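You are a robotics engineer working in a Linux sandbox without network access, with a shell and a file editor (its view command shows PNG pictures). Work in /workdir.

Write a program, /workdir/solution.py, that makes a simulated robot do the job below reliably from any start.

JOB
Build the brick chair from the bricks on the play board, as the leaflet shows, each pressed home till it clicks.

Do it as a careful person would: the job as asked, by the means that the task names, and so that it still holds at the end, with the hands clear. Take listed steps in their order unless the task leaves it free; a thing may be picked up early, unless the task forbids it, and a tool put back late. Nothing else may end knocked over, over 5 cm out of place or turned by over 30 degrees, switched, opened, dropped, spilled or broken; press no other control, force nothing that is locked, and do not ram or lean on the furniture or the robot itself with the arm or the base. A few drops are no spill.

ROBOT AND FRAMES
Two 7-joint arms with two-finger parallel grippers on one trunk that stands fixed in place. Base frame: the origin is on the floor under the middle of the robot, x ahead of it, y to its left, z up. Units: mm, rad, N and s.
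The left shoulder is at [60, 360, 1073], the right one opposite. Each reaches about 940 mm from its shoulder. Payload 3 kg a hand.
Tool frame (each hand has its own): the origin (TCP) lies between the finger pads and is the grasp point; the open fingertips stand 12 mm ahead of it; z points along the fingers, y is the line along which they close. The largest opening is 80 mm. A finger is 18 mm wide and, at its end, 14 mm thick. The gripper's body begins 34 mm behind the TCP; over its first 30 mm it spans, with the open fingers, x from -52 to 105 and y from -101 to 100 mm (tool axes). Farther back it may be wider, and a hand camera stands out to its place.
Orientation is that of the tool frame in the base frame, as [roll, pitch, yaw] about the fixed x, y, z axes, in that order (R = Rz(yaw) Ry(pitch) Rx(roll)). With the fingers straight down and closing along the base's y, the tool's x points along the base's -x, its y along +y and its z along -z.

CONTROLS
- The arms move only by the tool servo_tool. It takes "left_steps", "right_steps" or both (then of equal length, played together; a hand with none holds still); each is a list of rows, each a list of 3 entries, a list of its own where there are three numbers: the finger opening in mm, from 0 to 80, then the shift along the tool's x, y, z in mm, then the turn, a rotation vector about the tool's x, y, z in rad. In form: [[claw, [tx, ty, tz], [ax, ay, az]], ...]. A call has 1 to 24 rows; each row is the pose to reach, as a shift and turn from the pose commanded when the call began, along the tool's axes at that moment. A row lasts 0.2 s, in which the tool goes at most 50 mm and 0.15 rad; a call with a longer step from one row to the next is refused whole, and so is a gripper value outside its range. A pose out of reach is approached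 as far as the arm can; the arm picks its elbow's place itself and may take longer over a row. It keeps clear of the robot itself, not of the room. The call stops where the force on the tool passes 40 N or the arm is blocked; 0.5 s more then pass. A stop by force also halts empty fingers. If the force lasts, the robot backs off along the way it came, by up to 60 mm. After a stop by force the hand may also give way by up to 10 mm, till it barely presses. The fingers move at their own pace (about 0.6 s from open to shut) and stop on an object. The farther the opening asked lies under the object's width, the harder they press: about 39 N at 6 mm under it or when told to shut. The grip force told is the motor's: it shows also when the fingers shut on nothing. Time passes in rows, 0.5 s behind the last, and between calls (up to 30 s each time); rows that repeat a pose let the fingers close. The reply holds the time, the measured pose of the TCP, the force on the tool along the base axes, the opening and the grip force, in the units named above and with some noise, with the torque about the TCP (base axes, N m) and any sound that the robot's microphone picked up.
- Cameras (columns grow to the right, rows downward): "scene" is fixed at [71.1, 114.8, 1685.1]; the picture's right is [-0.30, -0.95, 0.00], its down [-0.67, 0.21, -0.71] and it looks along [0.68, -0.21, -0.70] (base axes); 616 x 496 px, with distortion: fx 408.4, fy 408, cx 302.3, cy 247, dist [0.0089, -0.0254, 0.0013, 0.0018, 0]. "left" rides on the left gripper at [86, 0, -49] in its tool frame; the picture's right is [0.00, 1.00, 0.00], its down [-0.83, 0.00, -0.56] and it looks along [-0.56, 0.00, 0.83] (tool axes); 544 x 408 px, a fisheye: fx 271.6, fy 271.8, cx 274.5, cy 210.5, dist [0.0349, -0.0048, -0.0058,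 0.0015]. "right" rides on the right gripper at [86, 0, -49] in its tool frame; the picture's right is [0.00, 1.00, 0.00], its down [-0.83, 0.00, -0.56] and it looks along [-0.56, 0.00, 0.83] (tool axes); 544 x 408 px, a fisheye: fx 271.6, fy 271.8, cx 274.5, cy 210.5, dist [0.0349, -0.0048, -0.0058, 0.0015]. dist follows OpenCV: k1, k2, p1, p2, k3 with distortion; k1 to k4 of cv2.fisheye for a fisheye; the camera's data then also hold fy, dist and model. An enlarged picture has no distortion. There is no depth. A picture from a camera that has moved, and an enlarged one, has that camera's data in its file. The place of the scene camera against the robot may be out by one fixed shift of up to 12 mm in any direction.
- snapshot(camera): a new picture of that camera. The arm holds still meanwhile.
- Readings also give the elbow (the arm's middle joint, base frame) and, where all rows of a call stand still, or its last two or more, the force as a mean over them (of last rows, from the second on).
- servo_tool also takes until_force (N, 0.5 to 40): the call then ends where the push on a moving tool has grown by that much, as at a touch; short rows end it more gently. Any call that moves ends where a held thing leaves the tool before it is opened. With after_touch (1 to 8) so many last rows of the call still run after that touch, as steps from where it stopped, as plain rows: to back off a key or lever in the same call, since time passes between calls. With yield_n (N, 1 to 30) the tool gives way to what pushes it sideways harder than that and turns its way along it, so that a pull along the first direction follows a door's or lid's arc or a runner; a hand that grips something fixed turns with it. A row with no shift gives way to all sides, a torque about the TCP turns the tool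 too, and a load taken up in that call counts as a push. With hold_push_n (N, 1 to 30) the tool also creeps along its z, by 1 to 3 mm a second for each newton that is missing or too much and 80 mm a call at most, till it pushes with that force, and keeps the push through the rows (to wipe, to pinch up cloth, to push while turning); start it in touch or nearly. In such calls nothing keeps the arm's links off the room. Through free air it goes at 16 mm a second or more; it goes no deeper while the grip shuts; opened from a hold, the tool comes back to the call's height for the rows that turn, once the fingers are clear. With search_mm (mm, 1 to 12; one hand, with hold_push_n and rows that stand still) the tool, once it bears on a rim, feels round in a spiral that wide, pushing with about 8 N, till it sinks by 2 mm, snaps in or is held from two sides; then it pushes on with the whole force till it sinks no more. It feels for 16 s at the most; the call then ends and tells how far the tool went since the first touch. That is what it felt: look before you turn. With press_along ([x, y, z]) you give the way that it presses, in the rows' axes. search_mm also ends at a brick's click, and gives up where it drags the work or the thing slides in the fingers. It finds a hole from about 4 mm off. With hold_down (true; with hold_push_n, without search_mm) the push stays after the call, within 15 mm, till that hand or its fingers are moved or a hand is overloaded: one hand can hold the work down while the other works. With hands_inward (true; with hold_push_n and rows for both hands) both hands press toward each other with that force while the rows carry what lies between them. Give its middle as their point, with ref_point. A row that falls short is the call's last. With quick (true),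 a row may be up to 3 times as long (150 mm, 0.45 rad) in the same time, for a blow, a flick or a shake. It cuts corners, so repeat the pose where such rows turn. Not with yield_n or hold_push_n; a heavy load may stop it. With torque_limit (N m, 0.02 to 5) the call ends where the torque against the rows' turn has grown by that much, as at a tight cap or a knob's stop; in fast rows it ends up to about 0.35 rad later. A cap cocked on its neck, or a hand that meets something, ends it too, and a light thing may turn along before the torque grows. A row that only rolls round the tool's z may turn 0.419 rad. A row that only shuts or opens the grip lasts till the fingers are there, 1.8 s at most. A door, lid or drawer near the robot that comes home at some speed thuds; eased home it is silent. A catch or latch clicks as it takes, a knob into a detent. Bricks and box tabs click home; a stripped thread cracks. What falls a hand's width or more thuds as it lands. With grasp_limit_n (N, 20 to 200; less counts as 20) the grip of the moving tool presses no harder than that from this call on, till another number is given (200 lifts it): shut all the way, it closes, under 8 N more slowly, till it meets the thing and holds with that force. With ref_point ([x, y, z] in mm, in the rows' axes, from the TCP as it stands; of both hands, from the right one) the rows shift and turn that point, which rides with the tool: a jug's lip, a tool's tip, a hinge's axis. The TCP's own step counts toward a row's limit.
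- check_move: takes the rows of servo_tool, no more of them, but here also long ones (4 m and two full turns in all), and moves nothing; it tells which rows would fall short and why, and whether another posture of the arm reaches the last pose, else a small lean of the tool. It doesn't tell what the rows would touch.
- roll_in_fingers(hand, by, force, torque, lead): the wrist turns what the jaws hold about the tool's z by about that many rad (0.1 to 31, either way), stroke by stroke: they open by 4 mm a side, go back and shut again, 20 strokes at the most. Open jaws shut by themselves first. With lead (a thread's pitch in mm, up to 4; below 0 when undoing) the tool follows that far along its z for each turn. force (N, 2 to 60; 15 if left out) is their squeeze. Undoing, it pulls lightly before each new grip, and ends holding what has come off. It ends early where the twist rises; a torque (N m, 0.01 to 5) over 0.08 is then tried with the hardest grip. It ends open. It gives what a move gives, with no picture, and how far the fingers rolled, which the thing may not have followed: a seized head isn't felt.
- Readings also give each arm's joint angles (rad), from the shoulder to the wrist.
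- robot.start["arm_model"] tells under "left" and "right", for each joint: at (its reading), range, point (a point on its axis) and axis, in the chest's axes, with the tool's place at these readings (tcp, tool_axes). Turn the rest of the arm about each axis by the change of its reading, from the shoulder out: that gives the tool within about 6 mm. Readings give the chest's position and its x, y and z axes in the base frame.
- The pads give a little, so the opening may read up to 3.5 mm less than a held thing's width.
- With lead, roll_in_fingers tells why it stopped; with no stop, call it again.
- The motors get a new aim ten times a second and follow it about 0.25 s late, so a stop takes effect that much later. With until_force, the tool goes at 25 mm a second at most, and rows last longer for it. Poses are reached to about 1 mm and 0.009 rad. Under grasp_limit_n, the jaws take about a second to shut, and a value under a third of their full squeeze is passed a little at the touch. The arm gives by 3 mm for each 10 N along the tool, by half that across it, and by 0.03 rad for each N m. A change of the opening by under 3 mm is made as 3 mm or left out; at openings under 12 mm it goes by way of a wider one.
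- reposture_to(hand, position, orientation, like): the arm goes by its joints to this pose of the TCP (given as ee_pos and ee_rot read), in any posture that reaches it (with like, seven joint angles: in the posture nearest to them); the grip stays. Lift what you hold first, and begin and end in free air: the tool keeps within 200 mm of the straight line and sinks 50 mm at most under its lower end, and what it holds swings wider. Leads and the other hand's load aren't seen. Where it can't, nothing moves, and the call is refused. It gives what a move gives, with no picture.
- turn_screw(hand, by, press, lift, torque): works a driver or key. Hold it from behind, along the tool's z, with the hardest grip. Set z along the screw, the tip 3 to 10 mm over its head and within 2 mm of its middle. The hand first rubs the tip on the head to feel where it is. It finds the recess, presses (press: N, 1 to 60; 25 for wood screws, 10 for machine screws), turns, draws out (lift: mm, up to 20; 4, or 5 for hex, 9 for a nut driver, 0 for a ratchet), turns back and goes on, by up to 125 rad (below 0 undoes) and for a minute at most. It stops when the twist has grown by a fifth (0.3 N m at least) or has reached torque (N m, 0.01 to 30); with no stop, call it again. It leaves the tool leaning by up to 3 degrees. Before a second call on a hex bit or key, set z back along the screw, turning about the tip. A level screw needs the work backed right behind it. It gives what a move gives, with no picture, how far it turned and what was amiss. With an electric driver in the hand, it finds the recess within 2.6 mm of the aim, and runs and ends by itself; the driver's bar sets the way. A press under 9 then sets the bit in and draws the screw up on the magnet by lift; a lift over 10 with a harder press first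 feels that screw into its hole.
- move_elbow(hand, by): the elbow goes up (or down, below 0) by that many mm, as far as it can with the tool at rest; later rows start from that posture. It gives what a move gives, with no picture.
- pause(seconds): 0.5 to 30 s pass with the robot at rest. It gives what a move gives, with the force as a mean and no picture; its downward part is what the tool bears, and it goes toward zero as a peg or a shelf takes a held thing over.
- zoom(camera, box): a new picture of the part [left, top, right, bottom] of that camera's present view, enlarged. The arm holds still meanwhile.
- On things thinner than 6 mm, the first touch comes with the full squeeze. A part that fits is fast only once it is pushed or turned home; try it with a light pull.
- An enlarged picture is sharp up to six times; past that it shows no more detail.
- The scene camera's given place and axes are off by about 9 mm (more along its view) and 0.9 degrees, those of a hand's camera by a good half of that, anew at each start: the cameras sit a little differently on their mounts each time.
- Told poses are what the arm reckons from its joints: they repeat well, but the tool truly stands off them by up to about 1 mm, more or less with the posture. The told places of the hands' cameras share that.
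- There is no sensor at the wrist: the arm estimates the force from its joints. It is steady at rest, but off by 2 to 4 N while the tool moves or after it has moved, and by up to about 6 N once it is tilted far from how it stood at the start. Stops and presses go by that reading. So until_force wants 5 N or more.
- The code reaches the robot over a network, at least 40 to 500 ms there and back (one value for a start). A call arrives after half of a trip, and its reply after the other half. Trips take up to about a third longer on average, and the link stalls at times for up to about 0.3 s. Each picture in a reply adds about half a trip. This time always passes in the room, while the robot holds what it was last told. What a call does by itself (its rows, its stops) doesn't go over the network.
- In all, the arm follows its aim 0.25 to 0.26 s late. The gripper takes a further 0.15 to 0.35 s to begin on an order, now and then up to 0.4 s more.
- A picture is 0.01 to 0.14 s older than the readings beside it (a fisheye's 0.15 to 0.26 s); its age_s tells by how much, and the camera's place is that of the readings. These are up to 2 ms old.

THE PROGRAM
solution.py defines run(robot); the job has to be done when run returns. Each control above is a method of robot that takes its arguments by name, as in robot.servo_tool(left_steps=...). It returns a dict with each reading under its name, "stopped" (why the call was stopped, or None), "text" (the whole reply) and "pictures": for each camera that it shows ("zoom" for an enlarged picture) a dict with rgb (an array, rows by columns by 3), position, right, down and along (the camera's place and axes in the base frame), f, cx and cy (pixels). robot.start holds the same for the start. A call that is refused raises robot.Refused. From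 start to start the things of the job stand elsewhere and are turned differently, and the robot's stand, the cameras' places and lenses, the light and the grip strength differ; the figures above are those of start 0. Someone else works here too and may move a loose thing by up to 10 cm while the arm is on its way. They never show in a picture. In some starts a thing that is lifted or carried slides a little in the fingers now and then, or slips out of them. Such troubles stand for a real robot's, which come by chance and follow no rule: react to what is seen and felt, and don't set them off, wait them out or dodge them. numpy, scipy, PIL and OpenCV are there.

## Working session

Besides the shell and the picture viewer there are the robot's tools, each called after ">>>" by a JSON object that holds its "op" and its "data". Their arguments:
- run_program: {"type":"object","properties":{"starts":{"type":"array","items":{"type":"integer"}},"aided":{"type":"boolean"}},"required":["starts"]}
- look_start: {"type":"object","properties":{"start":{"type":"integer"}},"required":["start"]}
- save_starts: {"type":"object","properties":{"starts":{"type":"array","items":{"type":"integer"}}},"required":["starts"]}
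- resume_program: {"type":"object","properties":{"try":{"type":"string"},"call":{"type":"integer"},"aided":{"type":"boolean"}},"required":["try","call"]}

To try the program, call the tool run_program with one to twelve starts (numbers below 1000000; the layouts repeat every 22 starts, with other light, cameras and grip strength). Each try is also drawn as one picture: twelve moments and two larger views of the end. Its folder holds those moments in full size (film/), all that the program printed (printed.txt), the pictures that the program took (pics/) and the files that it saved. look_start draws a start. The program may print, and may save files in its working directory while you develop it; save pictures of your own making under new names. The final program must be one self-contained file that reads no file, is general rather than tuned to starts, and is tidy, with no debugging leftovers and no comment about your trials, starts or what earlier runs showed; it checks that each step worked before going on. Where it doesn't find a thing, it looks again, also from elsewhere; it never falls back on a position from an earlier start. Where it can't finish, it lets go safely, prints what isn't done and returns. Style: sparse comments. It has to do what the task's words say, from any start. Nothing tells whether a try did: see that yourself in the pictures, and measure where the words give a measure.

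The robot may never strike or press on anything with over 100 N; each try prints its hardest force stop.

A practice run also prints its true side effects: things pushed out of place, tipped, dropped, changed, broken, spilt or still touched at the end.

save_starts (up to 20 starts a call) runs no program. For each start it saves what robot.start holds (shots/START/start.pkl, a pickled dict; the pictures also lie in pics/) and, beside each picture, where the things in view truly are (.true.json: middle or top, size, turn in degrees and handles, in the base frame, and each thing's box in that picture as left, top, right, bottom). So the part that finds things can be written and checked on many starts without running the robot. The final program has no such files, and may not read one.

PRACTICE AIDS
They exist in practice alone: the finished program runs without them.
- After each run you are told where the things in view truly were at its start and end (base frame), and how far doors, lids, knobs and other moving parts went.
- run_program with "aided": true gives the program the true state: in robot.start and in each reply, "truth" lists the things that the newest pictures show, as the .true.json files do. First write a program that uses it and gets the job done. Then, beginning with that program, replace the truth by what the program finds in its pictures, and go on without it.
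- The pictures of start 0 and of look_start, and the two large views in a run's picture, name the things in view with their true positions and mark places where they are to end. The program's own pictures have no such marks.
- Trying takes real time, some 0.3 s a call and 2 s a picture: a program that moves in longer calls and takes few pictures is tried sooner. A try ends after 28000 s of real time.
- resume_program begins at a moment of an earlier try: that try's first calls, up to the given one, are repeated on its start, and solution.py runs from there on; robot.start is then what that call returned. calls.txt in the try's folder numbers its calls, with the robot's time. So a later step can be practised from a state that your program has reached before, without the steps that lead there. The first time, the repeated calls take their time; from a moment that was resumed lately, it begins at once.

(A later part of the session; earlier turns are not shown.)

```bash
cd /workdir/dev; wc -l p*.py dbg.py mk.sh; cat mk.sh; cat p1_geom.py
```

```text
  189 p1_geom.py
  298 p2_vision.py
  155 p3_arm.py
  212 p4_scene.py
  260 p5_plan.py
  507 p6_build.py
   13 ps.py
   78 dbg.py
    2 mk.sh
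 1714 total
#!/bin/sh
cd /workdir/dev; cat p[0-9]_*.py "$@" > ../solution.py; python3 -m pyflakes ../solution.py 2>/dev/null | head; python3 -c "compile(open('/workdir/solution.py').read(),'s','exec')"
"""Builds the brick chair of the leaflet, guided by the two hand cameras."""
import itertools
from collections import Counter, namedtuple
from contextlib import suppress
from dataclasses import dataclass
from functools import lru_cache

import cv2
import numpy as np
from scipy import ndimage
from scipy.spatial import cKDTree
from scipy.spatial.transform import Rotation

PITCH, BRICK, PLATE, PLAY = 16.0, 19.2, 6.4, 0.22
STUD_R, HOLE_R, STUD_H = 4.65, 2.93, 4.4
UP = np.array([0.0, 0.0, 1.0])

Kind = namedtuple("Kind", "name colour nx ny height")
BASE = Kind("green base plate", "green", 8, 6, PLATE)
LEG = Kind("brown 2x2 brick", "brown", 2, 2, BRICK)
BEAM = Kind("yellow 2x8 brick", "yellow", 8, 2, BRICK)
SLAT = Kind("red 2x6 plate", "red", 6, 2, PLATE)
POST = Kind("yellow 2x2 brick", "yellow", 2, 2, BRICK)
RAIL = Kind("orange 2x6 plate", "orange", 6, 2, PLATE)
CREST = Kind("orange 2x6 brick", "orange", 6, 2, BRICK)
KINDS = (BASE, BEAM, POST, CREST, RAIL, SLAT, LEG)

# The leaflet's order: kind, its middle in studs (x towards the chair's front), its layer in plates, quarter turns.
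LEAFLET = [(LEG, -3, -2, 1, 0), (LEG, -3, 2, 1, 0), (LEG, 3, -2, 1, 0), (LEG, 3, 2, 1, 0),
           (BEAM, 0, -2, 4, 0), (BEAM, 0, 2, 4, 0), (SLAT, 0, 0, 7, 1), (SLAT, 3, 0, 7, 1),
           (POST, -3, -2, 7, 0), (POST, -3, 2, 7, 0), (RAIL, -3, 0, 10, 1),
           (POST, -3, -2, 11, 0), (POST, -3, 2, 11, 0), (CREST, -3, 0, 14, 1)]


class Trouble(Exception):
    """A step did not go as planned."""


# ---------------------------------------------------------------- geometry

def pose(position=(0, 0, 0), turn=(0, 0, 0)):
    T = np.eye(4)
    T[:3, :3] = Rotation.from_rotvec(turn).as_matrix()
    T[:3, 3] = position
    return T


def flat(position, yaw):
    return pose(position, (0, 0, yaw))


def inv(T):
    out = np.eye(4)
    out[:3, :3] = T[:3, :3].T
    out[:3, 3] = -T[:3, :3].T @ T[:3, 3]
    return out


def apply(T, points):
    return np.asarray(points, float) @ T[:3, :3].T + T[:3, 3]


def turn_of(T):
    return Rotation.from_matrix(T[:3, :3]).as_rotvec()


def yaw_of(T):
    return np.arctan2(T[1, 0], T[0, 0])


def tilt_of(T):
    return np.arccos(np.clip(T[2, 2], -1, 1))


def shifted(T, by):
    return pose(by) @ T


def norm(v):
    return np.linalg.norm(v, axis=-1)


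def unit(v):
    return v / np.maximum(norm(v), 1e-9)[..., None]


def wrap(angle, period=2 * np.pi):
    return (angle + period / 2) % period - period / 2


def half_size(kind):
    return np.array([kind.nx * PITCH / 2 - PLAY, kind.ny * PITCH / 2 - PLAY, kind.height / 2])


def middle(kind, T):
    return apply(T, (0, 0, kind.height / 2))


@lru_cache(None)
def studs(kind):
    return np.array([((i - (kind.nx - 1) / 2) * PITCH, (j - (kind.ny - 1) / 2) * PITCH)
                     for i in range(kind.nx) for j in range(kind.ny)])


def bounds(kind, with_studs=True):
    x, y, _ = half_size(kind)
    return np.array([[-x, -y, 0], [x, y, kind.height + STUD_H * with_studs]])


def corners(box):
    return np.array(list(itertools.product(*np.transpose(box))))


def segment(a, b, step):
    a, b = np.array(a, float), np.array(b, float)
    n = max(2, int(round(norm(b - a) / step)))
    return a + np.outer((np.arange(n) + 0.5) / n, b - a), np.tile(unit(b - a), (n, 1))


def circle(centre, radius, n):
    a = (np.arange(n) + 0.5) * 2 * np.pi / n
    c, s = np.cos(a), np.sin(a)
    return centre + radius * np.c_[c, s, 0 * a], np.c_[-s, c, 0 * a]


def crosses_box(points, eye, box):
    ray = eye - points
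    ray[np.abs(ray) < 1e-9] = 1e-9
    a, b = (box[0] - points) / ray, (box[1] - points) / ray
    enter, leave = np.minimum(a, b).max(1), np.maximum(a, b).min(1)
    return (leave > np.maximum(enter, 0)) & (enter < 1)


def crosses_piece(points, eye, kind, margin):
    """Whether the sight lines from points to eye (all in the piece's frame) pass through the piece."""
    hit = crosses_box(points, eye, bounds(kind, False) + [[-margin], [margin]])
    k = np.flatnonzero(crosses_box(points, eye, bounds(kind) + [[-margin], [margin]]) & ~hit)
    points, ray = points[k], eye - points[k]
    rise = np.where(np.abs(ray[:, 2]) < 1e-6, 1e-6, ray[:, 2])
    ends = (np.array([[kind.height], [kind.height + STUD_H + margin]]) - points[:, 2]) / rise
    t0, t1 = np.clip(np.sort(ends, axis=0), 0, 1)[..., None]
    to_stud, across = studs(kind) - points[:, None, :2], ray[:, None, :2]
    t = np.clip((to_stud * across).sum(-1) / np.maximum((across ** 2).sum(-1), 1e-9), t0, t1)
    hit[k] = (norm(to_stud - t[..., None] * across) < STUD_R + margin).any(1)
    return hit


def box_distance(points, box):
    """Distance from points to a box, below zero inside it."""
    out = np.maximum(box[0] - points, points - box[1])
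    return norm(np.maximum(out, 0)) + np.minimum(out.max(-1), 0)


def surface(box, step):
    """Points all over the faces of a box."""
    axes = [np.linspace(a, b, int((b - a) / step) + 2) for a, b in np.transpose(box)]
    points = np.stack(np.meshgrid(*axes), -1).reshape(-1, 3)
    return points[((points == box[0]) | (points == box[1])).any(1)]


@lru_cache(None)
def skin(kind):
    return surface(bounds(kind), 6)


def skins(pieces):
    return np.vstack([apply(T, skin(kind)) for kind, T in pieces] + [np.zeros((0, 3))])


def overlap(a, b):
    """Whether two pieces, each given as (kind, pose), would take up the same space."""
    return any(box_distance(apply(inv(T) @ P, np.insert(studs(other), 2, other.height / 2 + 2, axis=1)), bounds(kind)).min() < 0
               for (kind, T), (other, P) in ((a, b), (b, a)))


def alone(kind):
    return [(kind, np.eye(4))]


def placed(parts, T):
    return [(kind, T @ slot) for kind, slot in parts]


def symmetries(kind):
    return [flat((0, 0, 0), k * np.pi / 2) for k in range(0, 4, 1 if kind.nx == kind.ny else 2)]


CHAIR = [(BASE, np.eye(4))] + [(kind, flat((x * PITCH, y * PITCH, layer * PLATE), quarter * np.pi / 2))
                               for kind, x, y, layer, quarter in LEAFLET]
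```

```bash
cd /workdir/dev; cat p3_arm.py
```

```text
# ---------------------------------------------------------------- arms

DOWN = pose(turn=(0, np.pi, 0))
TIP = 11.8
WRIST_BACK, WRIST_SIDE, ARM_LENGTH = 207.0, 88.0, 719.0
ROWS = 24


def downward(position, yaw, lean=(0, 0, 0)):
    return pose(position, lean) @ flat((0, 0, 0), yaw) @ DOWN


def raised(T, height):
    return shifted(T, height * UP)


def lean_of(tool):
    axis = np.cross(UP, -tool[..., :3, 2])
    return unit(axis) * np.arctan2(norm(axis), -tool[..., 2, 2])[..., None]


class Arm:
    def __init__(self, robot, side):
        self.robot, self.side = robot, side
        self.sign = 1 if side == "left" else -1
        start = robot.start
        self.shoulder = np.array(start["chest position"]) + start["arm_model"][side]["point"][0]
        self.parking = downward(self.shoulder + [270, self.sign * 120, 105], 0)
        self.usual_joints = list(start[side + "_joint angles"])
        self.read(start)
        self.aim, self.opening = self.tool, 80.0
        self.fisheye = start["pictures"][side]
        self.mount = inv(self.tool) @ camera_pose(self.fisheye)
        self.correction, self.calibrated = np.eye(4), False
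        self.gains = np.ones(3)
        self.clicks, self.shunned = 0, []

    def read(self, reply):
        turn = Rotation.from_euler("xyz", reply[self.side + "_ee_rot"]).as_rotvec()
        self.tool = pose(reply[self.side + "_ee_pos"], turn)
        self.force = np.array(reply[self.side + "_force"], float)
        self.gap = reply[self.side + "_finger_gap"]

    def call(self, control, **arguments):
        try:
            reply = getattr(self.robot, control)(**arguments)
        except self.robot.Refused as refusal:
            raise Trouble(f"{control} was refused: {refusal}") from None
        if self.side + "_ee_pos" in reply:
            self.read(reply)
        self.clicks += "click" in str(reply.get("heard"))
        return reply

    def rows(self, poses):
        steps = [inv(self.aim) @ T for T in poses]
        return {self.side + "_steps": [[float(self.opening), S[:3, 3].tolist(), turn_of(S).tolist()] for S in steps]}

    def play(self, poses, **options):
        """Runs through the poses; returns why it ended early, or None."""
        for k in range(0, len(poses), ROWS):
            part = poses[k:k + ROWS]
            reply = self.call("servo_tool", **self.rows(part), **options)
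            stopped = reply["stopped"] or ("out of reach" if "out of reach" in reply["text"] else None)
            self.aim = self.tool if stopped or "hold_push_n" in options else part[-1]
            if stopped:
                return stopped

    def can_do(self, poses):
        sparse = poses[::-(len(poses) // ROWS + 1)][::-1]
        return not self.call("check_move", **self.rows(sparse)).get(self.side + " hand would fall short")

    def twist(self, tool):
        """Heading of the arm, and the hand's yaw against it, taken from the middle of the last joint's range."""
        out = tool[..., :3, 3] - self.shoulder
        heading = np.arctan2(out[..., 1], out[..., 0]) - self.sign * np.pi / 4
        yaw = np.arctan2(-tool[..., 1, 0] - tool[..., 0, 1], tool[..., 1, 1] - tool[..., 0, 0])
        return heading, wrap(yaw - heading)

    def reach(self, tool):
        """Millimetres that the arm has to spare at these poses."""
        axis = tool[..., :3, 2]
        wrist = tool[..., :3, 3] - WRIST_BACK * axis - self.shoulder
        along = (wrist * axis).sum(-1)
        length = np.hypot(along, norm(wrist - along[..., None] * axis) - WRIST_SIDE)
        return np.minimum(ARM_LENGTH - length, 200 * (2.65 - np.abs(self.twist(tool)[1])))

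    def prospect(self, tool):
        """As reach, but with none to spare near poses that have led to trouble."""
        spare = self.reach(tool)
        for T in self.shunned:
            alike = (norm(tool[..., :2, 3] - T[:2, 3]) < 25) & ((tool[..., :3, :3] * T[:3, :3]).sum((-1, -2)) > 2.9)
            spare = np.where(alike, -1, spare)
        return spare

    def path(self, waypoints, step=40.0, turn=0.125):
        poses = []
        for a, b in zip([self.aim, *waypoints], waypoints):
            lean_a, lean_b, yaw_a, yaw_b = lean_of(a), lean_of(b), sum(self.twist(a)), sum(self.twist(b))
            if abs(wrap(yaw_b - yaw_a)) < 0.2:
                yaw_b = yaw_a + wrap(yaw_b - yaw_a)
            n = int(max(norm(b[:3, 3] - a[:3, 3]) / step, (abs(yaw_b - yaw_a) + norm(lean_b - lean_a)) / turn)) + 1
            poses += [downward(a[:3, 3] + t * (b[:3, 3] - a[:3, 3]), yaw_a + t * (yaw_b - yaw_a),
                               lean_a + t * (lean_b - lean_a)) for t in np.arange(1, n + 1) / n]
        return poses

    def move(self, *waypoints, step=40.0, **options):
        poses = self.path(waypoints, step)
        return self.play(poses + poses[-1:], **options)

    def reposture(self, goal):
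        self.call("reposture_to", hand=self.side, position=goal[:3, 3].tolist(), like=self.usual_joints,
                  orientation=Rotation.from_matrix(goal[:3, :3]).as_euler("xyz").tolist())
        self.aim = self.tool

    def settle(self, target, point=(0, 0, 0), within=0.3, tries=3):
        """Moves the aim till the measured yaw, and the place of a point in the tool frame, are the target's."""
        for _ in range(tries):
            shift, yaw = apply(target, point) - apply(self.tool, point), turn_of(target @ inv(self.tool))[2]
            if norm(shift * [1, 1, 0.35]) < within and abs(yaw) < within / 60:
                break
            self.move(flat(self.aim[:3, 3] + 0.85 * shift, 0.7 * yaw) @ pose(turn=turn_of(self.aim)))

    def open_to(self, opening):
        self.opening = opening
        self.play([self.aim])

    def view(self, points=None, margin=6.0):
        """A whole picture, or one enlarged on the given points."""
        if points is None:
            picture = self.fisheye = self.call("snapshot", camera=self.side)["pictures"][self.side]
        else:
            wide = View(self.fisheye, self.tool @ self.mount)
            pixels = np.clip(wide.project(points), 0, wide.size)
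            centre = np.clip((pixels.min(0) + pixels.max(0)) / 2, 30, wide.size - 30)
            half = np.maximum(np.ptp(pixels, axis=0) / 2 + margin * wide.scale(np.mean(points, 0)), 30)
            box = np.r_[np.maximum(centre - half, 0), np.minimum(centre + half, wide.size)]
            picture = self.call("zoom", camera=self.side, box=[int(v) for v in box])["pictures"]["zoom"]
        camera = camera_pose(picture) @ self.correction
        return View(picture, camera, camera @ inv(self.mount), self.gap, self.gains)

    def calibrate(self):
        """Finds where the camera truly sits from the look of the fingers."""
        self.call("pause", seconds=0.5)
        views = []
        for opening in (40, 0, 80):
            self.open_to(opening)
            views.append(self.view(apply(self.tool, hand_edges(self.gap)[0]), 5))
        told = inv(self.tool) @ views[-1].camera @ inv(self.correction)
        for view in views:
            view.camera = told
        mount, score = fit_mount(views)
        if score > 0.45:
            self.mount, self.correction, self.calibrated = mount, inv(told) @ mount, True
```

```bash
cd /workdir/dev; cat p5_plan.py
```

```text
# ---------------------------------------------------------------- planning

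WIDTH = 2 * half_size(LEG)[1]
HOVER = 50.0
# Gripper's body, camera, and wrist, for y >= 0 in the tool frame.
BODY = np.array([[[-52, -1, -75], [40, 101, -34]], [[40, -1, -95], [108, 50, -34]],
                 [[-60, -1, -120], [60, 104, -75]], [[-75, -1, -290], [75, 75, -120]]], float)
UNDERSIDE = np.vstack([surface(box, 25) * [1, s, 1] for box in BODY[:2] for s in (1, -1)])

Grasp = namedtuple("Grasp", "cost arm piece tool opening direct")


def cheapest(options):
    return min((option for option in options if option), key=lambda option: option[0], default=None)


def finger_boxes(opening):
    y = opening / 2
    return np.array([[[-9.5, y, -10], [9.5, y + 14, TIP]], [[-10.5, y + 3, -19], [10.5, y + 20, -10]],
                     [[-11, y + 9, -34], [11, y + 24, -19]]])


class Space:
    """Tells how much room the hand has among the given pieces and the scene's other things."""

    def __init__(self, scene, pieces):
        self.scene, self.points = scene, skins(pieces)

    def room(self, tool, opening, load=None):
        back = inv(tool)
        boxes = np.concatenate([finger_boxes(opening), BODY]).transpose(1, 0, 2)
        under = apply(tool, UNDERSIDE)
        room = (under[:, 2] - self.scene.ground(under, 20)).min() - 4
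        for points, radius, margins in ((self.points, 170, [0.5] * 3 + [3] * 4), (self.scene.clutter, 380, 13)):
            near = apply(back, points[norm(points - tool[:3, 3]) < radius])
            if len(near) and room > -15:
                mirrored = np.c_[near[:, 0], np.abs(near[:, 1]), near[:, 2]]
                room = min(room, (box_distance(mirrored[:, None], boxes) - margins).min())
                if load:
                    room = min(room, box_distance(apply(inv(load.T), near), bounds(load.kind)).min() - np.min(margins))
        return room


def apart(points, pieces):
    """Least distance, seen from above, between points and pieces."""
    return min(box_distance(apply(inv(T), points)[:, :2], bounds(kind)[:, :2]).min(initial=1e6) for kind, T in pieces)


def neighbours(scene, pieces, within, skip=None):
    """The loose pieces near the given ones, the nearest first."""
    gaps = [(apart(skins([(p.kind, p.T)]), pieces), p) for p in scene.loose if p is not skip]
    return [p for gap, p in sorted(gaps, key=lambda g: g[0]) if gap < within]


@lru_cache(None)
def grasp_table(kind):
    """Tool poses in a piece's frame, their costs, and which of them can press the piece home."""
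    end = half_size(kind)[0] - 14
    rows = []
    for turn, lean, roll, skew, offset in itertools.product(
            symmetries(kind), (0, 0.15, -0.15, 0.3, -0.3, 0.45, -0.45, 0.6, -0.6, 0.75, -0.75),
            (0, 0.15, -0.15, 0.28, -0.28), (0, 0.3, -0.3), (0, end / 2, -end / 2, end, -end) if end > 9 else (0,)):
        lift = 6.5 - 4 * abs(lean) if kind.height > PLATE else 0.3
        anchor = pose((offset, 0, lift + 5 * np.cos(lean) + 9 * abs(np.sin(lean))), (0, 0, skew))
        tool = turn @ anchor @ pose(turn=(roll, 0, 0)) @ pose(turn=(0, lean, 0)) @ DOWN @ pose((0, 0, 5 - TIP))
        cost = 30 * abs(lean) + 110 * abs(roll) + 130 * abs(skew) + 0.45 * abs(offset)
        rows.append((tool, cost, not (roll or skew or offset) and abs(lean) < 0.35))
    return tuple(np.array(column) for column in zip(*rows))


def fit_fingers(scene, piece, tool):
    """The tool centred on the piece and kept off what is under it, with the width to span; None if it would not hold."""
    body = surface(bounds(piece.kind, False), 3)
    column = np.vstack([apply(raised(piece.T, -drop), body) for drop in (0, 6, 12)])
    for _ in range(2):
        local = apply(inv(tool), column)
        span = local[(np.abs(local[:, 0]) < 12) & (local[:, 2] < TIP + 1), 1]
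        if not len(span):
            return None
        tool, width = tool @ pose((0, (span.min() + span.max()) / 2, 0)), np.ptp(span)
        tips = apply(tool, [(x, s * (width / 2 + y), TIP) for x in (-9, 9) for s in (1, -1) for y in (0, 9, 19)])
        floor = scene.ground(tips, 2) + 0.3
        if skins([(piece.kind, piece.T)])[:, 2].min() > scene.board[2, 3] + 4:
            floor = np.maximum(floor, scene.support(tips, piece) + 1.5)
        tool = raised(tool, max(0, (floor - tips[:, 2]).max()))
    local = apply(inv(tool) @ piece.T, body)
    local = local[np.abs(local[:, 0]) < 9]
    for side in (1, -1):
        face = local[side * local[:, 1] > (side * local[:, 1]).max(initial=0) - 3.5]
        if TIP - face[:, 2].min(initial=99) < 3:
            return None
    return tool, width


def grasps(scene, arm, piece, space, direct=False):
    """Grasps that the arm has room and reach for, roughly the cheapest first."""
    local, cost, plain = grasp_table(piece.kind)
    tools = piece.T @ local
    spare = arm.prospect(tools)
    cost = cost + 20 * norm(lean_of(tools)) + 0.5 * np.maximum(25 - spare, 0) + 2 * arm.twist(tools)[1] ** 2
    usable = (spare > 5) & (norm(lean_of(tools)) < 0.8) & (plain | (not direct))
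    for k in [k for k in np.argsort(cost) if usable[k]][:500]:
        if space.room(raised(tools[k], 5), WIDTH + 6) < 0:
            continue
        tool, width = fit_fingers(scene, piece, tools[k]) or (None, 99)
        for slack in (7, 3):
            opening = width + 2 * slack
            room = min(space.room(raised(tool, z), opening) for z in (0, 20, 40)) if opening < 80 else -1
            if room > 0:
                yield Grasp(cost[k] + 7 - slack + 3 * max(4 - room, 0), arm, piece, tool, opening, direct)
                break


def any_grasp(scene, arms, piece, pieces=None, direct=False):
    space = Space(scene, scene.pieces(piece) if pieces is None else pieces)
    return cheapest(g for arm in arms for g in itertools.islice(grasps(scene, arm, piece, space, direct), 4))


def seatings(scene, arm, held, space, index):
    """Ways (cost, slot) in which the arm can press a held piece on as that part of the chair."""
    found = []
    for turn in symmetries(held.kind):
        slot = CHAIR[index][1] @ turn
        tool = scene.base.T @ slot @ inv(held.T)
        spare = min(arm.prospect(tool), arm.reach(raised(tool, HOVER)))
        room = space.room(tool, WIDTH + 3) if spare > 10 else -1
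        if room > 0:
            found.append((0.3 * max(50 - spare, 0) + 2 * arm.twist(tool)[1] ** 2 + 3 * max(1.5 - room, 0), slot))
    return sorted(found, key=lambda f: f[0])


def direct_grasp(scene, arms, piece, index, site):
    """The best grasp that can go on to press the piece on as that part of the chair, among the site's pieces."""
    space, site = Space(scene, scene.pieces(piece, index)), Space(scene, site)
    return cheapest(grasp._replace(cost=grasp.cost + cost) for arm in arms
                    for grasp in itertools.islice(grasps(scene, arm, piece, space, True), 6)
                    for cost, _ in seatings(scene, arm, Piece(piece.kind, inv(grasp.tool) @ piece.T), site, index))


def walled_in(scene, arms, piece):
    """Whether the chair's next part would make a piece harder to take."""
    now, then = (placed(CHAIR[:n], scene.base.T) for n in (scene.built, scene.built + 1))
    for direct in (True, False):
        if any_grasp(scene, arms, piece, then, direct):
            return False
        if any_grasp(scene, arms, piece, now, direct):
            return True
    return False


def free_spot(scene, arm, arms, held, keep_out=()):
    """A pose on the board where the arm can lay the held piece so that it is easy to take again."""
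    index = max(k for k, part in enumerate(CHAIR) if part[0] is held.kind)
    space, taken = Space(scene, scene.pieces()), np.vstack([skins([*scene.pieces(), *keep_out]), scene.clutter])
    centres = grid(scene.board, scene.half - 25, 15).reshape(-1, 3)
    centres = centres[cKDTree(taken[:, :2]).query(centres[:, :2])[0] > 24]
    spots = np.array([flat(c, yaw) for c in centres for yaw in np.arange(12) * np.pi / 6]).reshape(-1, 4, 4)
    tools = spots @ inv(held.T)
    spare = arm.prospect(tools)
    upright = np.max([a.reach(spots @ turn @ raised(DOWN, 15)) for a in arms for turn in symmetries(BEAM)], axis=0)
    cost = (norm(tools[:, :3, 3] - arm.tool[:3, 3]) + 25 * np.abs(arm.twist(tools)[1] - arm.twist(arm.tool)[1])
            + 3 * np.maximum(40 - np.minimum(spare, upright), 0))
    order = [k for k in np.argsort(cost) if spare[k] > 8
             and scene.inset(apply(spots[k], corners(bounds(held.kind)))).min() > 6]
    gaps = {k: apart(taken[norm(taken - spots[k, :3, 3]) < 110], [(held.kind, spots[k])]) for k in order}
    for distance, use in ((23, index), (12, index), (23, scene.built), (12, scene.built), (6, None)):
        site = placed(CHAIR[:index], scene.base.T)
        for k in [k for k in order if gaps[k] > distance and (use is None or upright[k] > 15)][:250]:
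            piece = Piece(held.kind, spots[k])
            if space.room(tools[k], WIDTH + 10) > 0 and (
                    use is None or direct_grasp(scene, arms, piece, index, site) if use in (None, index)
                    else any_grasp(scene, arms, piece, direct=True)):
                return piece.T
    raise Trouble("there is no free spot for the " + held.kind.name)


def workable(scene, arms, base, margin=0.0):
    """Whether the board bears the chair at that pose, with the places of the parts to come in one arm's reach."""
    slots = np.array([raised(base @ slot, 15) for _, slot in CHAIR[scene.built:]])
    spare = max(np.max([arm.reach(slots @ turn @ DOWN) for turn in symmetries(BEAM)], axis=0).min() for arm in arms)
    return scene.inset(apply(base, corners(bounds(BASE)))).min() > margin - 7 and spare > 14 + margin


def fingertip_hold(scene, arms, piece, points, shift=(0, 0, 0)):
    """The best pose in which shut fingers bear on a piece at one of these points of it, and can go on by a shift."""
    here, there = Space(scene, scene.pieces()), Space(scene, scene.pieces(piece))
    found = []
    for point, arm, lean, yaw in itertools.product(points, arms, (0, 0.2, 0.4, 0.6), np.arange(12) * np.pi / 6):
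        top = apply(piece.T, point)
        tool = downward(top, yaw + yaw_of(piece.T), lean * unit(np.cross(top - arm.shoulder, UP))) @ pose((0, 0, -TIP))
        tool = raised(tool, top[2] - apply(tool, corners(np.array([[-9, -14, TIP], [9, 14, TIP]])))[:, 2].min())
        end = shifted(tool, np.add(shift, 3 * UP))
        if min(arm.prospect(tool), arm.reach(end)) > 8 and min(here.room(raised(tool, 3), 0), there.room(end, 0)) > 0:
            cost = 40 * lean + 2 * arm.twist(tool)[1] ** 2 + 0.3 * max(40 - arm.reach(tool), 0)
            found.append(Grasp(cost + 0.4 * norm(point - points[0]), arm, piece, tool, 0, False))
    return cheapest(found)


def top_points(kind):
    """Points on the studs that fingertips can bear on: the middle one first."""
    x, y = (kind.nx - 2) * PITCH / 2, (kind.ny - 2) * PITCH / 2
    return np.array([(*xy, kind.height + STUD_H) for xy in dict.fromkeys([(0, 0), *itertools.product((x, -x), (y, -y))])])


def drawing_points(scene, piece):
    if piece is not scene.base or scene.built == 1:
        return top_points(piece.kind)
    centre = apply(piece.T, 200 * UP)
    return [(scene.support(centre) - piece.T[2, 3]) * UP]


def slides(scene, piece, fixed):
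    """Straight slides (shift, poses passed, loose pieces in the way) for a piece, the least trouble first."""
    inset = scene.inset(piece.T[:3, 3])
    beside = skins([(piece.kind, piece.T)])[:, 2].min() < scene.board[2, 3] - 5 and tilt_of(piece.T) < 0.06
    walls = np.vstack([skins([(p.kind, p.T) for p in fixed]), scene.clutter[scene.clutter[:, 2] < piece.T[2, 3] + 50]])
    found = []
    for a, distance in itertools.product(np.arange(16) * np.pi / 8, (15, 30, 50, 75, 100, 125, 150, 175, 200, 240)):
        shift = distance * scene.board[:3, :3] @ [np.cos(a), np.sin(a), 0]
        swept = [(piece.kind, shifted(piece.T, t * shift)) for t in np.linspace(8 / distance, 1, distance // 20 + 2)]
        new = scene.inset(piece.T[:3, 3] + shift)
        if (abs(new - inset) < 3 if beside else new > min(25, inset)) and apart(walls, swept) > 2:
            found.append((shift, swept, neighbours(scene, swept, 3, piece)))
    return sorted(found, key=lambda f: norm(f[0]) + 100 * len(f[2]))


def route(scene, arm, goal, load=None):
    """Rows from the arm's pose to the goal that keep clear of everything, as low as can be."""
    space, opening = Space(scene, scene.pieces()), max(arm.gap, arm.opening)
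    need = min(10, space.room(arm.aim, opening, load) - 1, space.room(goal, opening, load) - 1)

    def over(T, z):
        T = raised(T, z - T[2, 3])
        inward = unit((arm.shoulder - T[:3, 3]) * [1, 1, 0])
        return shifted(T, inward * np.clip(1.3 * (3 - arm.reach(T)), 0, 80))

    low = max(arm.aim[2, 3], goal[2, 3])
    middle_way = downward(arm.shoulder + [450, -arm.sign * 200, 0], 0)
    ways = [[goal]] + [[over(T, low + rise) for T in (arm.aim, *via, goal)] + [goal]
                       for via in ((), (middle_way,)) for rise in (0, 25, 50, 90, 140, 200, 280)]
    for waypoints in ways:
        poses = arm.path(waypoints, 22 if load else 40)
        if (arm.reach(np.array(poses)).min() > min(0, arm.reach(arm.aim) - 1)
                and all(space.room(T, opening, load) >= need for T in poses) and arm.can_do(poses)):
            return poses
    arm.shunned.append(goal)
    raise Trouble(f"the {arm.side} hand finds no free way")


def between_pads(T):
    """A piece's pose in the tool frame once the pads have squared it up."""
    return pose(T[:3, 3] * [1, 0, 1], (0, np.arctan2(-T[0, 2], -T[2, 2]), 0)) @ DOWN


def firm(held):
    """Whether a piece sits between the pads so that it can be pressed on."""
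    top = apply(held.T, held.kind.height * UP)
    return abs(top[0]) < 8 and top[2] < TIP - 3 and held.T[2, 2] < -0.9
```

```bash
cd /workdir/dev; cat p6_build.py
```

```text
# ---------------------------------------------------------------- building

class Builder:
    def __init__(self, robot):
        self.arms = [Arm(robot, side) for side in ("left", "right")]
        self.arm, self.scene = self.arms[0], None
        self.held, self.to_press, self.keep_out = None, False, ()
        self.unsure_at = None
        self.rng = np.random.default_rng(0)

    # ---- moving about

    def travel(self, goal):
        arm = self.arm
        arm.aim = arm.tool
        stopped = arm.play(route(self.scene, arm, goal, self.held) + [goal])
        self.check_hold()
        if stopped:
            arm.shunned.append(goal)
            raise Trouble(f"the {arm.side} hand was stopped on its way: {stopped}")

    def rise(self, height=HOVER):
        self.arm.move(raised(self.arm.tool, height), step=15)

    def rise_clear(self):
        """Lifts the fingers, and what they hold, above the chair."""
        top = skins(self.scene.pieces())[:, 2].max()
        self.rise(max(top + 45 - self.arm.tool[2, 3], 0))

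    def park(self):
        arm = self.arm
        try:
            self.travel(arm.parking)
        except Trouble:
            self.rise(max(arm.shoulder[2] - arm.tool[2, 3], 0))
            arm.reposture(arm.parking)

    def use(self, arm):
        if arm is not self.arm:
            self.park()
            self.arm = arm

    def check_hold(self):
        if self.held and self.arm.gap < WIDTH - 8:
            name, self.held, self.unsure_at = self.held.kind.name, None, self.arm.tool[:3, 3]
            raise Trouble(f"the {name} is no longer between the fingers")

    # ---- looking

    def survey(self):
        """Finds the base plate, the board and whatever stands around it."""
        for arm in self.arms:
            arm.calibrate()
            arm.move(raised(arm.tool, max(arm.shoulder[2] + 80 - arm.tool[2, 3], 0)), arm.parking)
        base, stations = None, []
        for spots in (((370, 190), (620, 190)), ((500, 400), (560, -60)), ((660, 300), (300, 380))):
            for arm in self.arms:
                for ahead, inward in spots:
                    station = downward(arm.shoulder + [ahead, -arm.sign * inward, 65], 0)
                    arm.move(station)
                    if not arm.calibrated:
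                        arm.calibrate()
                    views = []
                    for step in ((-40, 0, 0), (0, 40 * arm.sign, 0), (0, 0, 0)):
                        arm.move(shifted(station, step))
                        views.insert(0, arm.view())
                    stations.append((arm, views))
                    for guess in base_guesses(views[0]):
                        if base is None:
                            base = confirm_base(arm.view(apply(guess, corners(bounds(BASE))), 20), guess)
                arm.move(arm.parking)
            if base is not None:
                break
        else:
            raise Trouble("the green base plate is nowhere to be seen")
        showing = [(arm, views[0]) for arm, views in stations if views[0].clear(skins([(BASE, base)])).mean() > 0.7]
        for arm in self.arms:
            whites = [white_near(view, base) for a, view in showing if a is arm]
            arm.gains = 1 / np.median([w / w.mean() for w in whites] or [np.ones(3)], axis=0)
        self.scene = Scene(base, *board_outline([view for _, view in showing], base))
        points = []
        for _, views in stations:
            height = views[0].eye[2]
            points.append(stereo_points(views, height - 1 / np.linspace(1 / (height - base[2, 3] + 40), 1 / 100, 70)))
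        self.scene.set_clutter(np.vstack(points))

    def look_at(self, point, height, spin=0.0):
        """Brings a camera over a point of the table; tells whether that worked."""
        arm = self.arm if self.held else min(self.arms, key=lambda a: norm(point - a.shoulder) - 90 * (a is self.arm))
        out = (point - arm.shoulder) * [1, 1, 0]
        space = Space(self.scene, self.scene.pieces())
        for back in range(50, 350, 40):
            place = np.r_[point[:2], self.scene.board[2, 3] + height] - back * unit(out)
            tool = downward(place, np.arctan2(out[1], out[0]) + spin)
            if arm.prospect(tool) > 25 and space.room(tool, 80, self.held) > 20:
                self.use(arm)
                arm.opening = arm.opening if self.held else 80
                self.travel(tool)
                return True
        return False

    def search(self):
        """Looks over the table, from one place after another, till the chair and every piece are accounted for."""
        scene, chair_seen = self.scene, False
        places = [(apply(scene.board, (*(scene.half * xy), 0)), height, margin) for xy, height, margin in (
            [((x, 0), 250, 70) for x in (-0.55, 0.55)] +
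            [((x, y), 190, 150) for x, y in ((0.8, 0.7), (0.8, -0.8), (0, -0.9), (-0.8, -0.8), (-0.8, 0.7), (0, 0.7))])]
        if self.unsure_at is not None:
            places.insert(0, (self.unsure_at, 200, 110))
        self.rise_clear()
        for point, height, margin in places:
            if not self.look_at(point, height + self.rng.uniform(0, 30), self.rng.uniform(-0.4, 0.4)):
                continue
            view = self.arm.view()
            if not chair_seen and view.clear(skins([(BASE, scene.base.T)])).mean() > 0.6:
                chair_seen = self.locate(scene.base) or self.find_chair(view)
            for piece in list(scene.loose):
                others = scene.pieces(piece) + self.in_hand(view)
                share = colour_share(view, alone(piece.kind), piece.T, scene.white(view), others)
                if share is not None and share < 0.25:
                    scene.loose.remove(piece)
            for colour in ("yellow", "orange", "red", "brown") * (not self.held):
                self.add_pieces(view, colour, margin)
            if chair_seen and (self.held or not scene.missing()):
                break
        if not chair_seen:
            self.unsure_at = scene.base.T[:3, 3]
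            raise Trouble("the chair is not to be seen")
        self.unsure_at = None

    def add_pieces(self, view, colour, margin):
        scene, tried = self.scene, []
        while len(tried) < 8 and any(kind.colour == colour for kind in scene.missing()):
            fresh = [p for p in scene.sightings(view, colour, margin) if all(norm(p.mean(0) - t) > 12 for t in tried)]
            if not fresh:
                break
            tried.append(fresh[0].mean(0))
            piece = scene.identify(self.arm.view(fresh[0], 30), colour, fresh[0])
            if piece:
                scene.add(piece)

    def find_chair(self, view):
        """Seeks the base plate, with all that is on it, wherever the whole picture shows green."""
        scene = self.scene
        cells = grid(raised(scene.board, PLATE), scene.half + 70)
        rgb, seen = look_down(view, cells)
        green = ndimage.binary_closing(seen & has_colour(rgb, "green"), np.ones((25, 25)))
        for patch in patches(green, 4, 150)[:2]:
            centre = np.r_[cells[patch].mean(0)[:2], scene.board[2, 3]]
            close = self.arm.view(apply(flat(centre, 0), [(-90, -90, 0), (90, 90, 0), (-90, 90, 90), (90, -90, 90)]))
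            poses = [flat(centre, yaw_of(scene.base.T) + a) for a in np.arange(0, 2 * np.pi, 0.025)]
            T, score = fit_body(close, scene.parts(scene.base), poses, 55, self.in_hand(close))
            if score > 0.5 and (colour_share(close, scene.parts(scene.base), T) or 0) > 0.5:
                scene.base.T = T
                return True
        return False

    def in_hand(self, view):
        return [(self.held.kind, view.tool @ self.held.T)] if self.held else []

    def locate(self, piece):
        """Measures anew where a loose piece or the chair stands; returns the picture if it was still there."""
        scene, parts = self.scene, self.scene.parts(piece)
        self.arm.call("pause", seconds=0.5)
        view = self.arm.view(skins(placed(parts, piece.T)), 14)
        others = scene.pieces(piece) + self.in_hand(view)
        for window, spins in ((10, [0]), (24, np.arange(-0.3, 0.31, 0.03))):
            T, score = fit_body(view, parts, [piece.T @ flat((0, 0, 0), a) for a in sorted(spins, key=abs)], window, others)
            share = colour_share(view, parts, T, others=others)
            if score > (0.52 if piece is scene.base else 0.6) and (share is None or share > 0.4):
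                piece.T = T
                return view
        self.unsure_at = piece.T[:3, 3]
        if piece is not scene.base:
            scene.loose.remove(piece)

    def measure_held(self):
        """Measures how the piece sits between the fingers."""
        arm, held = self.arm, self.held
        arm.call("pause", seconds=0.5)
        self.check_hold()
        view = arm.view(skins([(held.kind, arm.tool @ held.T)]), 12)
        for window, swings in ((4, [0]), (20, np.arange(-0.6, 0.61, 0.03))):
            poses = [view.tool @ pose(turn=(0, a, 0)) @ held.T for a in sorted(swings, key=abs)]
            T, score = fit_body(view, alone(held.kind), poses, window, doubt=(9, 9, 9, 0.01, 0.2, 0.01))
            if score > 0.58:
                held.T = inv(view.tool) @ T
                return True
        return False

    def take_aim(self, slot):
        """The tool's pose that seats the held piece, from a close look at the studs that are to take it."""
        scene, held = self.scene, self.held
        box = bounds(held.kind, False) * [1, 1, 0] + [[-24, -24, -5.5], [24, 24, STUD_H + 1]]
        view = self.arm.view(apply(scene.base.T @ slot, corners(box)), 0)
        others = scene.pieces(scene.base) + self.in_hand(view)
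        points, tangents = visible_edges(view, scene.parts(scene.base), scene.base.T, others)
        near = box_distance(apply(inv(slot), points), box) < 0
        prior = (scene.base.T, (0.6, 0.6, 0.1, 0.001, 0.001, 0.004))
        T, score = fit_edges([(view, points[near], tangents[near])], scene.base.T, 0.8, prior)
        return (T if score > 0.45 else scene.base.T) @ slot @ inv(held.T)

    def astray(self, view, index):
        """How far a part of the chair is seen to be off its place, in mm."""
        kind, expected = placed(CHAIR, self.scene.base.T)[index]
        others = self.scene.pieces()
        T, score = fit_body(view, alone(kind), [expected], 4, others[:index] + others[index + 1:])
        box = corners(bounds(kind))
        return norm(apply(T, box) - apply(expected, box)).max() if score > 0.55 else None

    # ---- handling

    def approach(self, grasp, plan):
        """Brings the fingers just over a piece; plan(arms) gives a fresh grasp once it has been seen from close by."""
        arm, piece = grasp.arm, grasp.piece
        self.use(arm)
        for _ in range(3):
            hover = raised(grasp.tool, HOVER)
            arm.opening = max(grasp.opening, 50)
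            self.travel(hover)
            if not self.locate(piece):
                raise Trouble(f"the {piece.kind.name} is not where it was seen")
            grasp = plan([arm])
            if grasp is None:
                raise Trouble(f"the {piece.kind.name} lies less handy than it seemed")
            if norm(raised(grasp.tool, HOVER)[:3, 3] - hover[:3, 3]) < 25:
                break
        arm.opening = grasp.opening
        self.travel(raised(grasp.tool, 30))
        arm.settle(raised(grasp.tool, 30), within=1.0, tries=1)
        return grasp

    def pick(self, grasp, plan, keep_out=()):
        grasp = self.approach(grasp, plan)
        arm, piece = grasp.arm, grasp.piece
        arm.move(raised(arm.aim, -30), step=5, until_force=9)
        if norm(arm.tool[:3, 3] - grasp.tool[:3, 3]) < 3.5:
            arm.open_to(0)
        if not arm.opening == 0 or abs(arm.gap - WIDTH) > 4:
            arm.shunned.append(grasp.tool)
            self.let_go(grasp.opening)
            self.unsure_at = piece.T[:3, 3]
            raise Trouble(f"the fingers did not get round the {piece.kind.name}")
        self.scene.loose.remove(piece)
        self.held, self.keep_out = Piece(piece.kind, between_pads(inv(arm.tool) @ piece.T)), keep_out
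        self.to_press = grasp.direct
        self.rise(40)
        self.to_press &= self.measure_held()

    def let_go(self, opening):
        self.arm.open_to(opening)
        self.held = None
        self.rise()

    def lay_down(self):
        arm, scene, held = self.arm, self.scene, self.held
        spot = free_spot(scene, arm, self.arms, held, self.keep_out)
        self.travel(raised(spot @ inv(held.T), 35))
        self.measure_held()
        goal = spot @ inv(held.T)
        arm.move(raised(goal, 15), step=10)
        self.check_hold()
        arm.move(raised(goal, -1.5), step=3, until_force=6)
        self.check_hold()
        piece = Piece(held.kind, spot)
        scene.loose.append(piece)
        self.let_go(arm.gap + 10)
        self.locate(piece)

    def mount(self):
        """Presses the held piece on as the chair's next part."""
        arm, scene, held = self.arm, self.scene, self.held
        slot, height = None, 28
        for _ in range(8):
            ways = [way for _, way in seatings(scene, arm, held, Space(scene, scene.pieces()), scene.built)]
            if not ways or not firm(held) or not workable(scene, self.arms, scene.base.T, -4):
                break
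            slot = ways[0] if slot is None else min(ways, key=lambda way: norm(way - slot).sum())
            self.travel(raised(scene.base.T @ slot @ inv(held.T), height))
            if not self.measure_held():
                break
            standing = scene.base.T
            if not self.locate(scene.base):
                raise Trouble("the chair is not where it was seen")
            lifted = ((scene.base.T - standing) @ slot)[2, 3]
            if lifted > 5:
                # The piece has caught on the studs, and the chair hangs from it.
                scene.base.T = standing
                arm.move(raised(arm.tool, -lifted - 1), step=2, until_force=10)
                return self.finish_part(False)
            if norm((arm.tool @ held.T - raised(scene.base.T @ slot, height))[:3, 3]) > 8 or not firm(held):
                continue
            clicks, goal = arm.clicks, self.take_aim(slot)
            left = self.press_home(goal)
            if arm.clicks > clicks or left < 2:
                scene.base.T = shifted(scene.base.T, ((arm.tool - goal) @ held.T)[:3, 3] * [1, 1, 0])
                return self.finish_part(arm.clicks > clicks and left < 1.5)
            height = 16
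            arm.move(raised(arm.tool, max(height - left, 3)), step=2)
        self.to_press = False

    def bear_down(self, done):
        """Presses ever harder, till done() or till the force is more than a brick takes."""
        arm = self.arm
        idle = min(arm.force[2], 3)
        for _ in range(12):
            if done() or arm.force[2] - idle > 29 or arm.move(raised(arm.aim, -2)):
                break

    def press_home(self, goal):
        """Sets the held piece on the studs and presses it home; returns how many mm it is left above its place."""
        arm, point, clicks = self.arm, self.held.T[:3, 3], self.arm.clicks

        def offset():
            self.check_hold()
            return apply(arm.tool, point) - apply(goal, point)

        def home():
            return arm.clicks > clicks and offset()[2] < 1.5

        arm.move(raised(goal, 6.5), step=6, until_force=10)
        for k, scatter in enumerate((0, 0, 0.3, 0.4, 0.5, 0.5)):
            if k:
                arm.move(raised(arm.aim, 4.5))
            arm.settle(shifted(goal, np.r_[self.rng.normal(0, scatter, 2), 6.5]), point, tries=2)
            arm.move(raised(arm.aim, 2 - offset()[2]))
            if offset()[2] > STUD_H + 2:
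                return offset()[2]
            if offset()[2] < STUD_H - 0.55:
                self.bear_down(home)
                break
        if arm.clicks == clicks and offset()[2] > 2:
            arm.move(raised(arm.tool, -0.5))
            arm.play([arm.aim] * 2, hold_push_n=26, search_mm=3)
            if not home() and offset()[2] < STUD_H - 0.55:
                arm.move(shifted(goal, offset() - UP))
                self.bear_down(home)
        return offset()[2]

    def tap(self, point):
        """Presses on a point of the chair with the shut fingertips; tells whether something clicked."""
        arm, scene, clicks = self.arm, self.scene, self.arm.clicks
        hold = fingertip_hold(scene, [arm], scene.base, [point])
        if hold:
            arm.opening = 0
            self.travel(raised(hold.tool, 20))
            arm.move(raised(hold.tool, -3), step=2, until_force=6)
            self.bear_down(lambda: arm.clicks > clicks)
            self.rise()
            arm.open_to(60)
        return arm.clicks > clicks

    def finish_part(self, clicked):
        """Lets go of a part that sits on its studs, and sees to it that it is home."""
        arm, scene, index = self.arm, self.scene, self.scene.built
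        kind, slot = CHAIR[index]
        arm.move(arm.tool)
        scene.built += 1
        self.let_go(WIDTH + 4)
        for point in [*apply(slot, top_points(kind)), None]:
            view = self.locate(scene.base)
            off = self.astray(view, index) if view else None
            if clicked and (off or 0) < 2.5:
                return
            if not view or (off or 0) > 7 or point is None:
                break
            clicked = self.tap(point)
        scene.built, self.unsure_at = index, scene.base.T[:3, 3]
        raise Trouble(f"the {kind.name} is not home")

    def slide(self, piece, good, fixed):
        """Draws a piece or the chair along under the fingertips, to the handiest pose that good(pose, removed) accepts."""
        scene = self.scene
        points = drawing_points(scene, piece)
        for shift, swept, blockers in slides(scene, piece, fixed) if fingertip_hold(scene, self.arms, piece, points) else ():
            def plan(arms):
                return fingertip_hold(scene, arms, piece, points, shift)

            if not good(swept[-1][1], blockers):
                continue
            if blockers:
                return self.clear_away(blockers[0], swept, [*fixed, piece])
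            if not plan(self.arms):
                continue
            grasp = self.approach(plan(self.arms), plan)
            arm = grasp.arm
            arm.move(raised(arm.aim, -22), step=8)
            arm.move(raised(arm.aim, -16), step=2, until_force=6)
            down = (-UP @ arm.aim[:3, :3]).tolist()
            arm.move(shifted(arm.aim, shift), step=10, hold_push_n=8, press_along=down)
            piece.T = shifted(piece.T, (arm.tool - grasp.tool)[:3, 3] * [1, 1, 0])
            self.rise(15)
            arm.opening = 60
            self.rise()
            return self.locate(piece)
        raise Trouble(f"the {piece.kind.name} cannot be moved")

    def clear_away(self, piece, keep_out=(), fixed=None):
        """Takes a step towards laying a piece where it is handy and out of the way."""
        scene, fixed = self.scene, fixed or [self.scene.base]

        def without(removed):
            return placed(scene.parts(scene.base), scene.base.T) + [
                (p.kind, p.T) for p in scene.loose if p is not piece and p not in removed]

        def take(which):
            def plan(arms):
                return any_grasp(scene, arms, which)
            grasp = plan(self.arms)
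            if grasp:
                self.pick(grasp, plan, keep_out)
            return grasp

        def handy(T, removed):
            grasp = any_grasp(scene, self.arms, Piece(piece.kind, T), without(removed))
            return grasp and grasp.cost < 35

        if take(piece):
            return
        near = [p for p in neighbours(scene, [(piece.kind, piece.T)], 22, piece) if p not in fixed]
        if not (any_grasp(scene, self.arms, piece, without(near)) and any(map(take, near))):
            self.slide(piece, handy, fixed)

    # ---- the job

    def fetch(self):
        """Takes the chair's next part, or first clears away what hinders that."""
        scene, index = self.scene, self.scene.built
        kind, slot = placed(CHAIR, scene.base.T)[index]
        wanted = [p for p in neighbours(scene, [(BASE, scene.base.T)], np.inf) if p.kind is kind]

        def plan(arms, piece):
            return direct_grasp(scene, arms, piece, index, scene.pieces(piece))

        options = [g._replace(cost=g.cost + 10 * (g.arm is not self.arm) + 4 * k)
                   for k, g in enumerate(plan(self.arms, p) for p in wanted) if g]
        best = cheapest(options)
        others = [p for p in neighbours(scene, [(BASE, scene.base.T)], 110) if not best or p is not best.piece]
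        on_chair = [p for p in neighbours(scene, [(BASE, scene.base.T)], -2) if p in others]
        crowding = [p for p in neighbours(scene, [(kind, slot)], 20)
                    if not best and skins([(p.kind, p.T)])[:, 2].max() > slot[2, 3]]
        for piece in itertools.chain(on_chair, crowding, (p for p in others if walled_in(scene, self.arms, p))):
            return self.clear_away(piece)
        if best:
            return self.pick(best, lambda arms: plan(arms, best.piece))
        awkward = cheapest(any_grasp(scene, self.arms, p) for p in wanted)
        self.clear_away(awkward.piece if awkward else wanted[self.rng.integers(len(wanted))])

    def advance(self):
        scene = self.scene
        if self.unsure_at is not None:
            self.search()
        elif self.held:
            self.mount() if self.to_press else self.lay_down()
        elif not any(p.kind is CHAIR[scene.built][0] for p in scene.loose):
            self.search()
            if not any(p.kind is CHAIR[scene.built][0] for p in scene.loose):
                raise Trouble(f"no {CHAIR[scene.built][0].name} is to be seen")
        elif not workable(scene, self.arms, scene.base.T):
            self.slide(scene.base, lambda T, _: workable(scene, self.arms, T, 12), [])
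        else:
            self.fetch()

    def add_part(self):
        """Works till the chair has one more part."""
        built, troubles = self.scene.built, 0
        for _ in range(30):
            try:
                self.advance()
            except Trouble as trouble:
                troubles += 1
                if troubles > 7:
                    raise
                print("Trying again:", trouble)
            if self.scene.built > built or troubles == 5:
                for arm in self.arms:
                    arm.shunned.clear()
            if self.scene.built > built:
                return
        raise Trouble(f"the {CHAIR[built][0].name} would not go on")

    def stand_back(self):
        """Puts down what is held, and takes the hand away."""
        if self.held:
            with suppress(Trouble):
                self.lay_down()
        if self.held:
            self.arm.move(raised(self.arm.tool, self.scene.board[2, 3] - self.arm.tool[2, 3]), step=4, until_force=6)
            self.let_go(WIDTH + 10)
        if self.scene:
            self.park()


def run(robot):
    builder = Builder(robot)
    try:
        builder.survey()
        for _ in LEAFLET:
            builder.add_part()
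        print("The chair is built.")
    except Trouble as trouble:
        left = CHAIR[builder.scene.built if builder.scene else 1:]
        print(f"Not done, as {trouble}. Still to go on:", ", ".join(kind.name for kind, _ in left))
    with suppress(Trouble):
        builder.stand_back()
```

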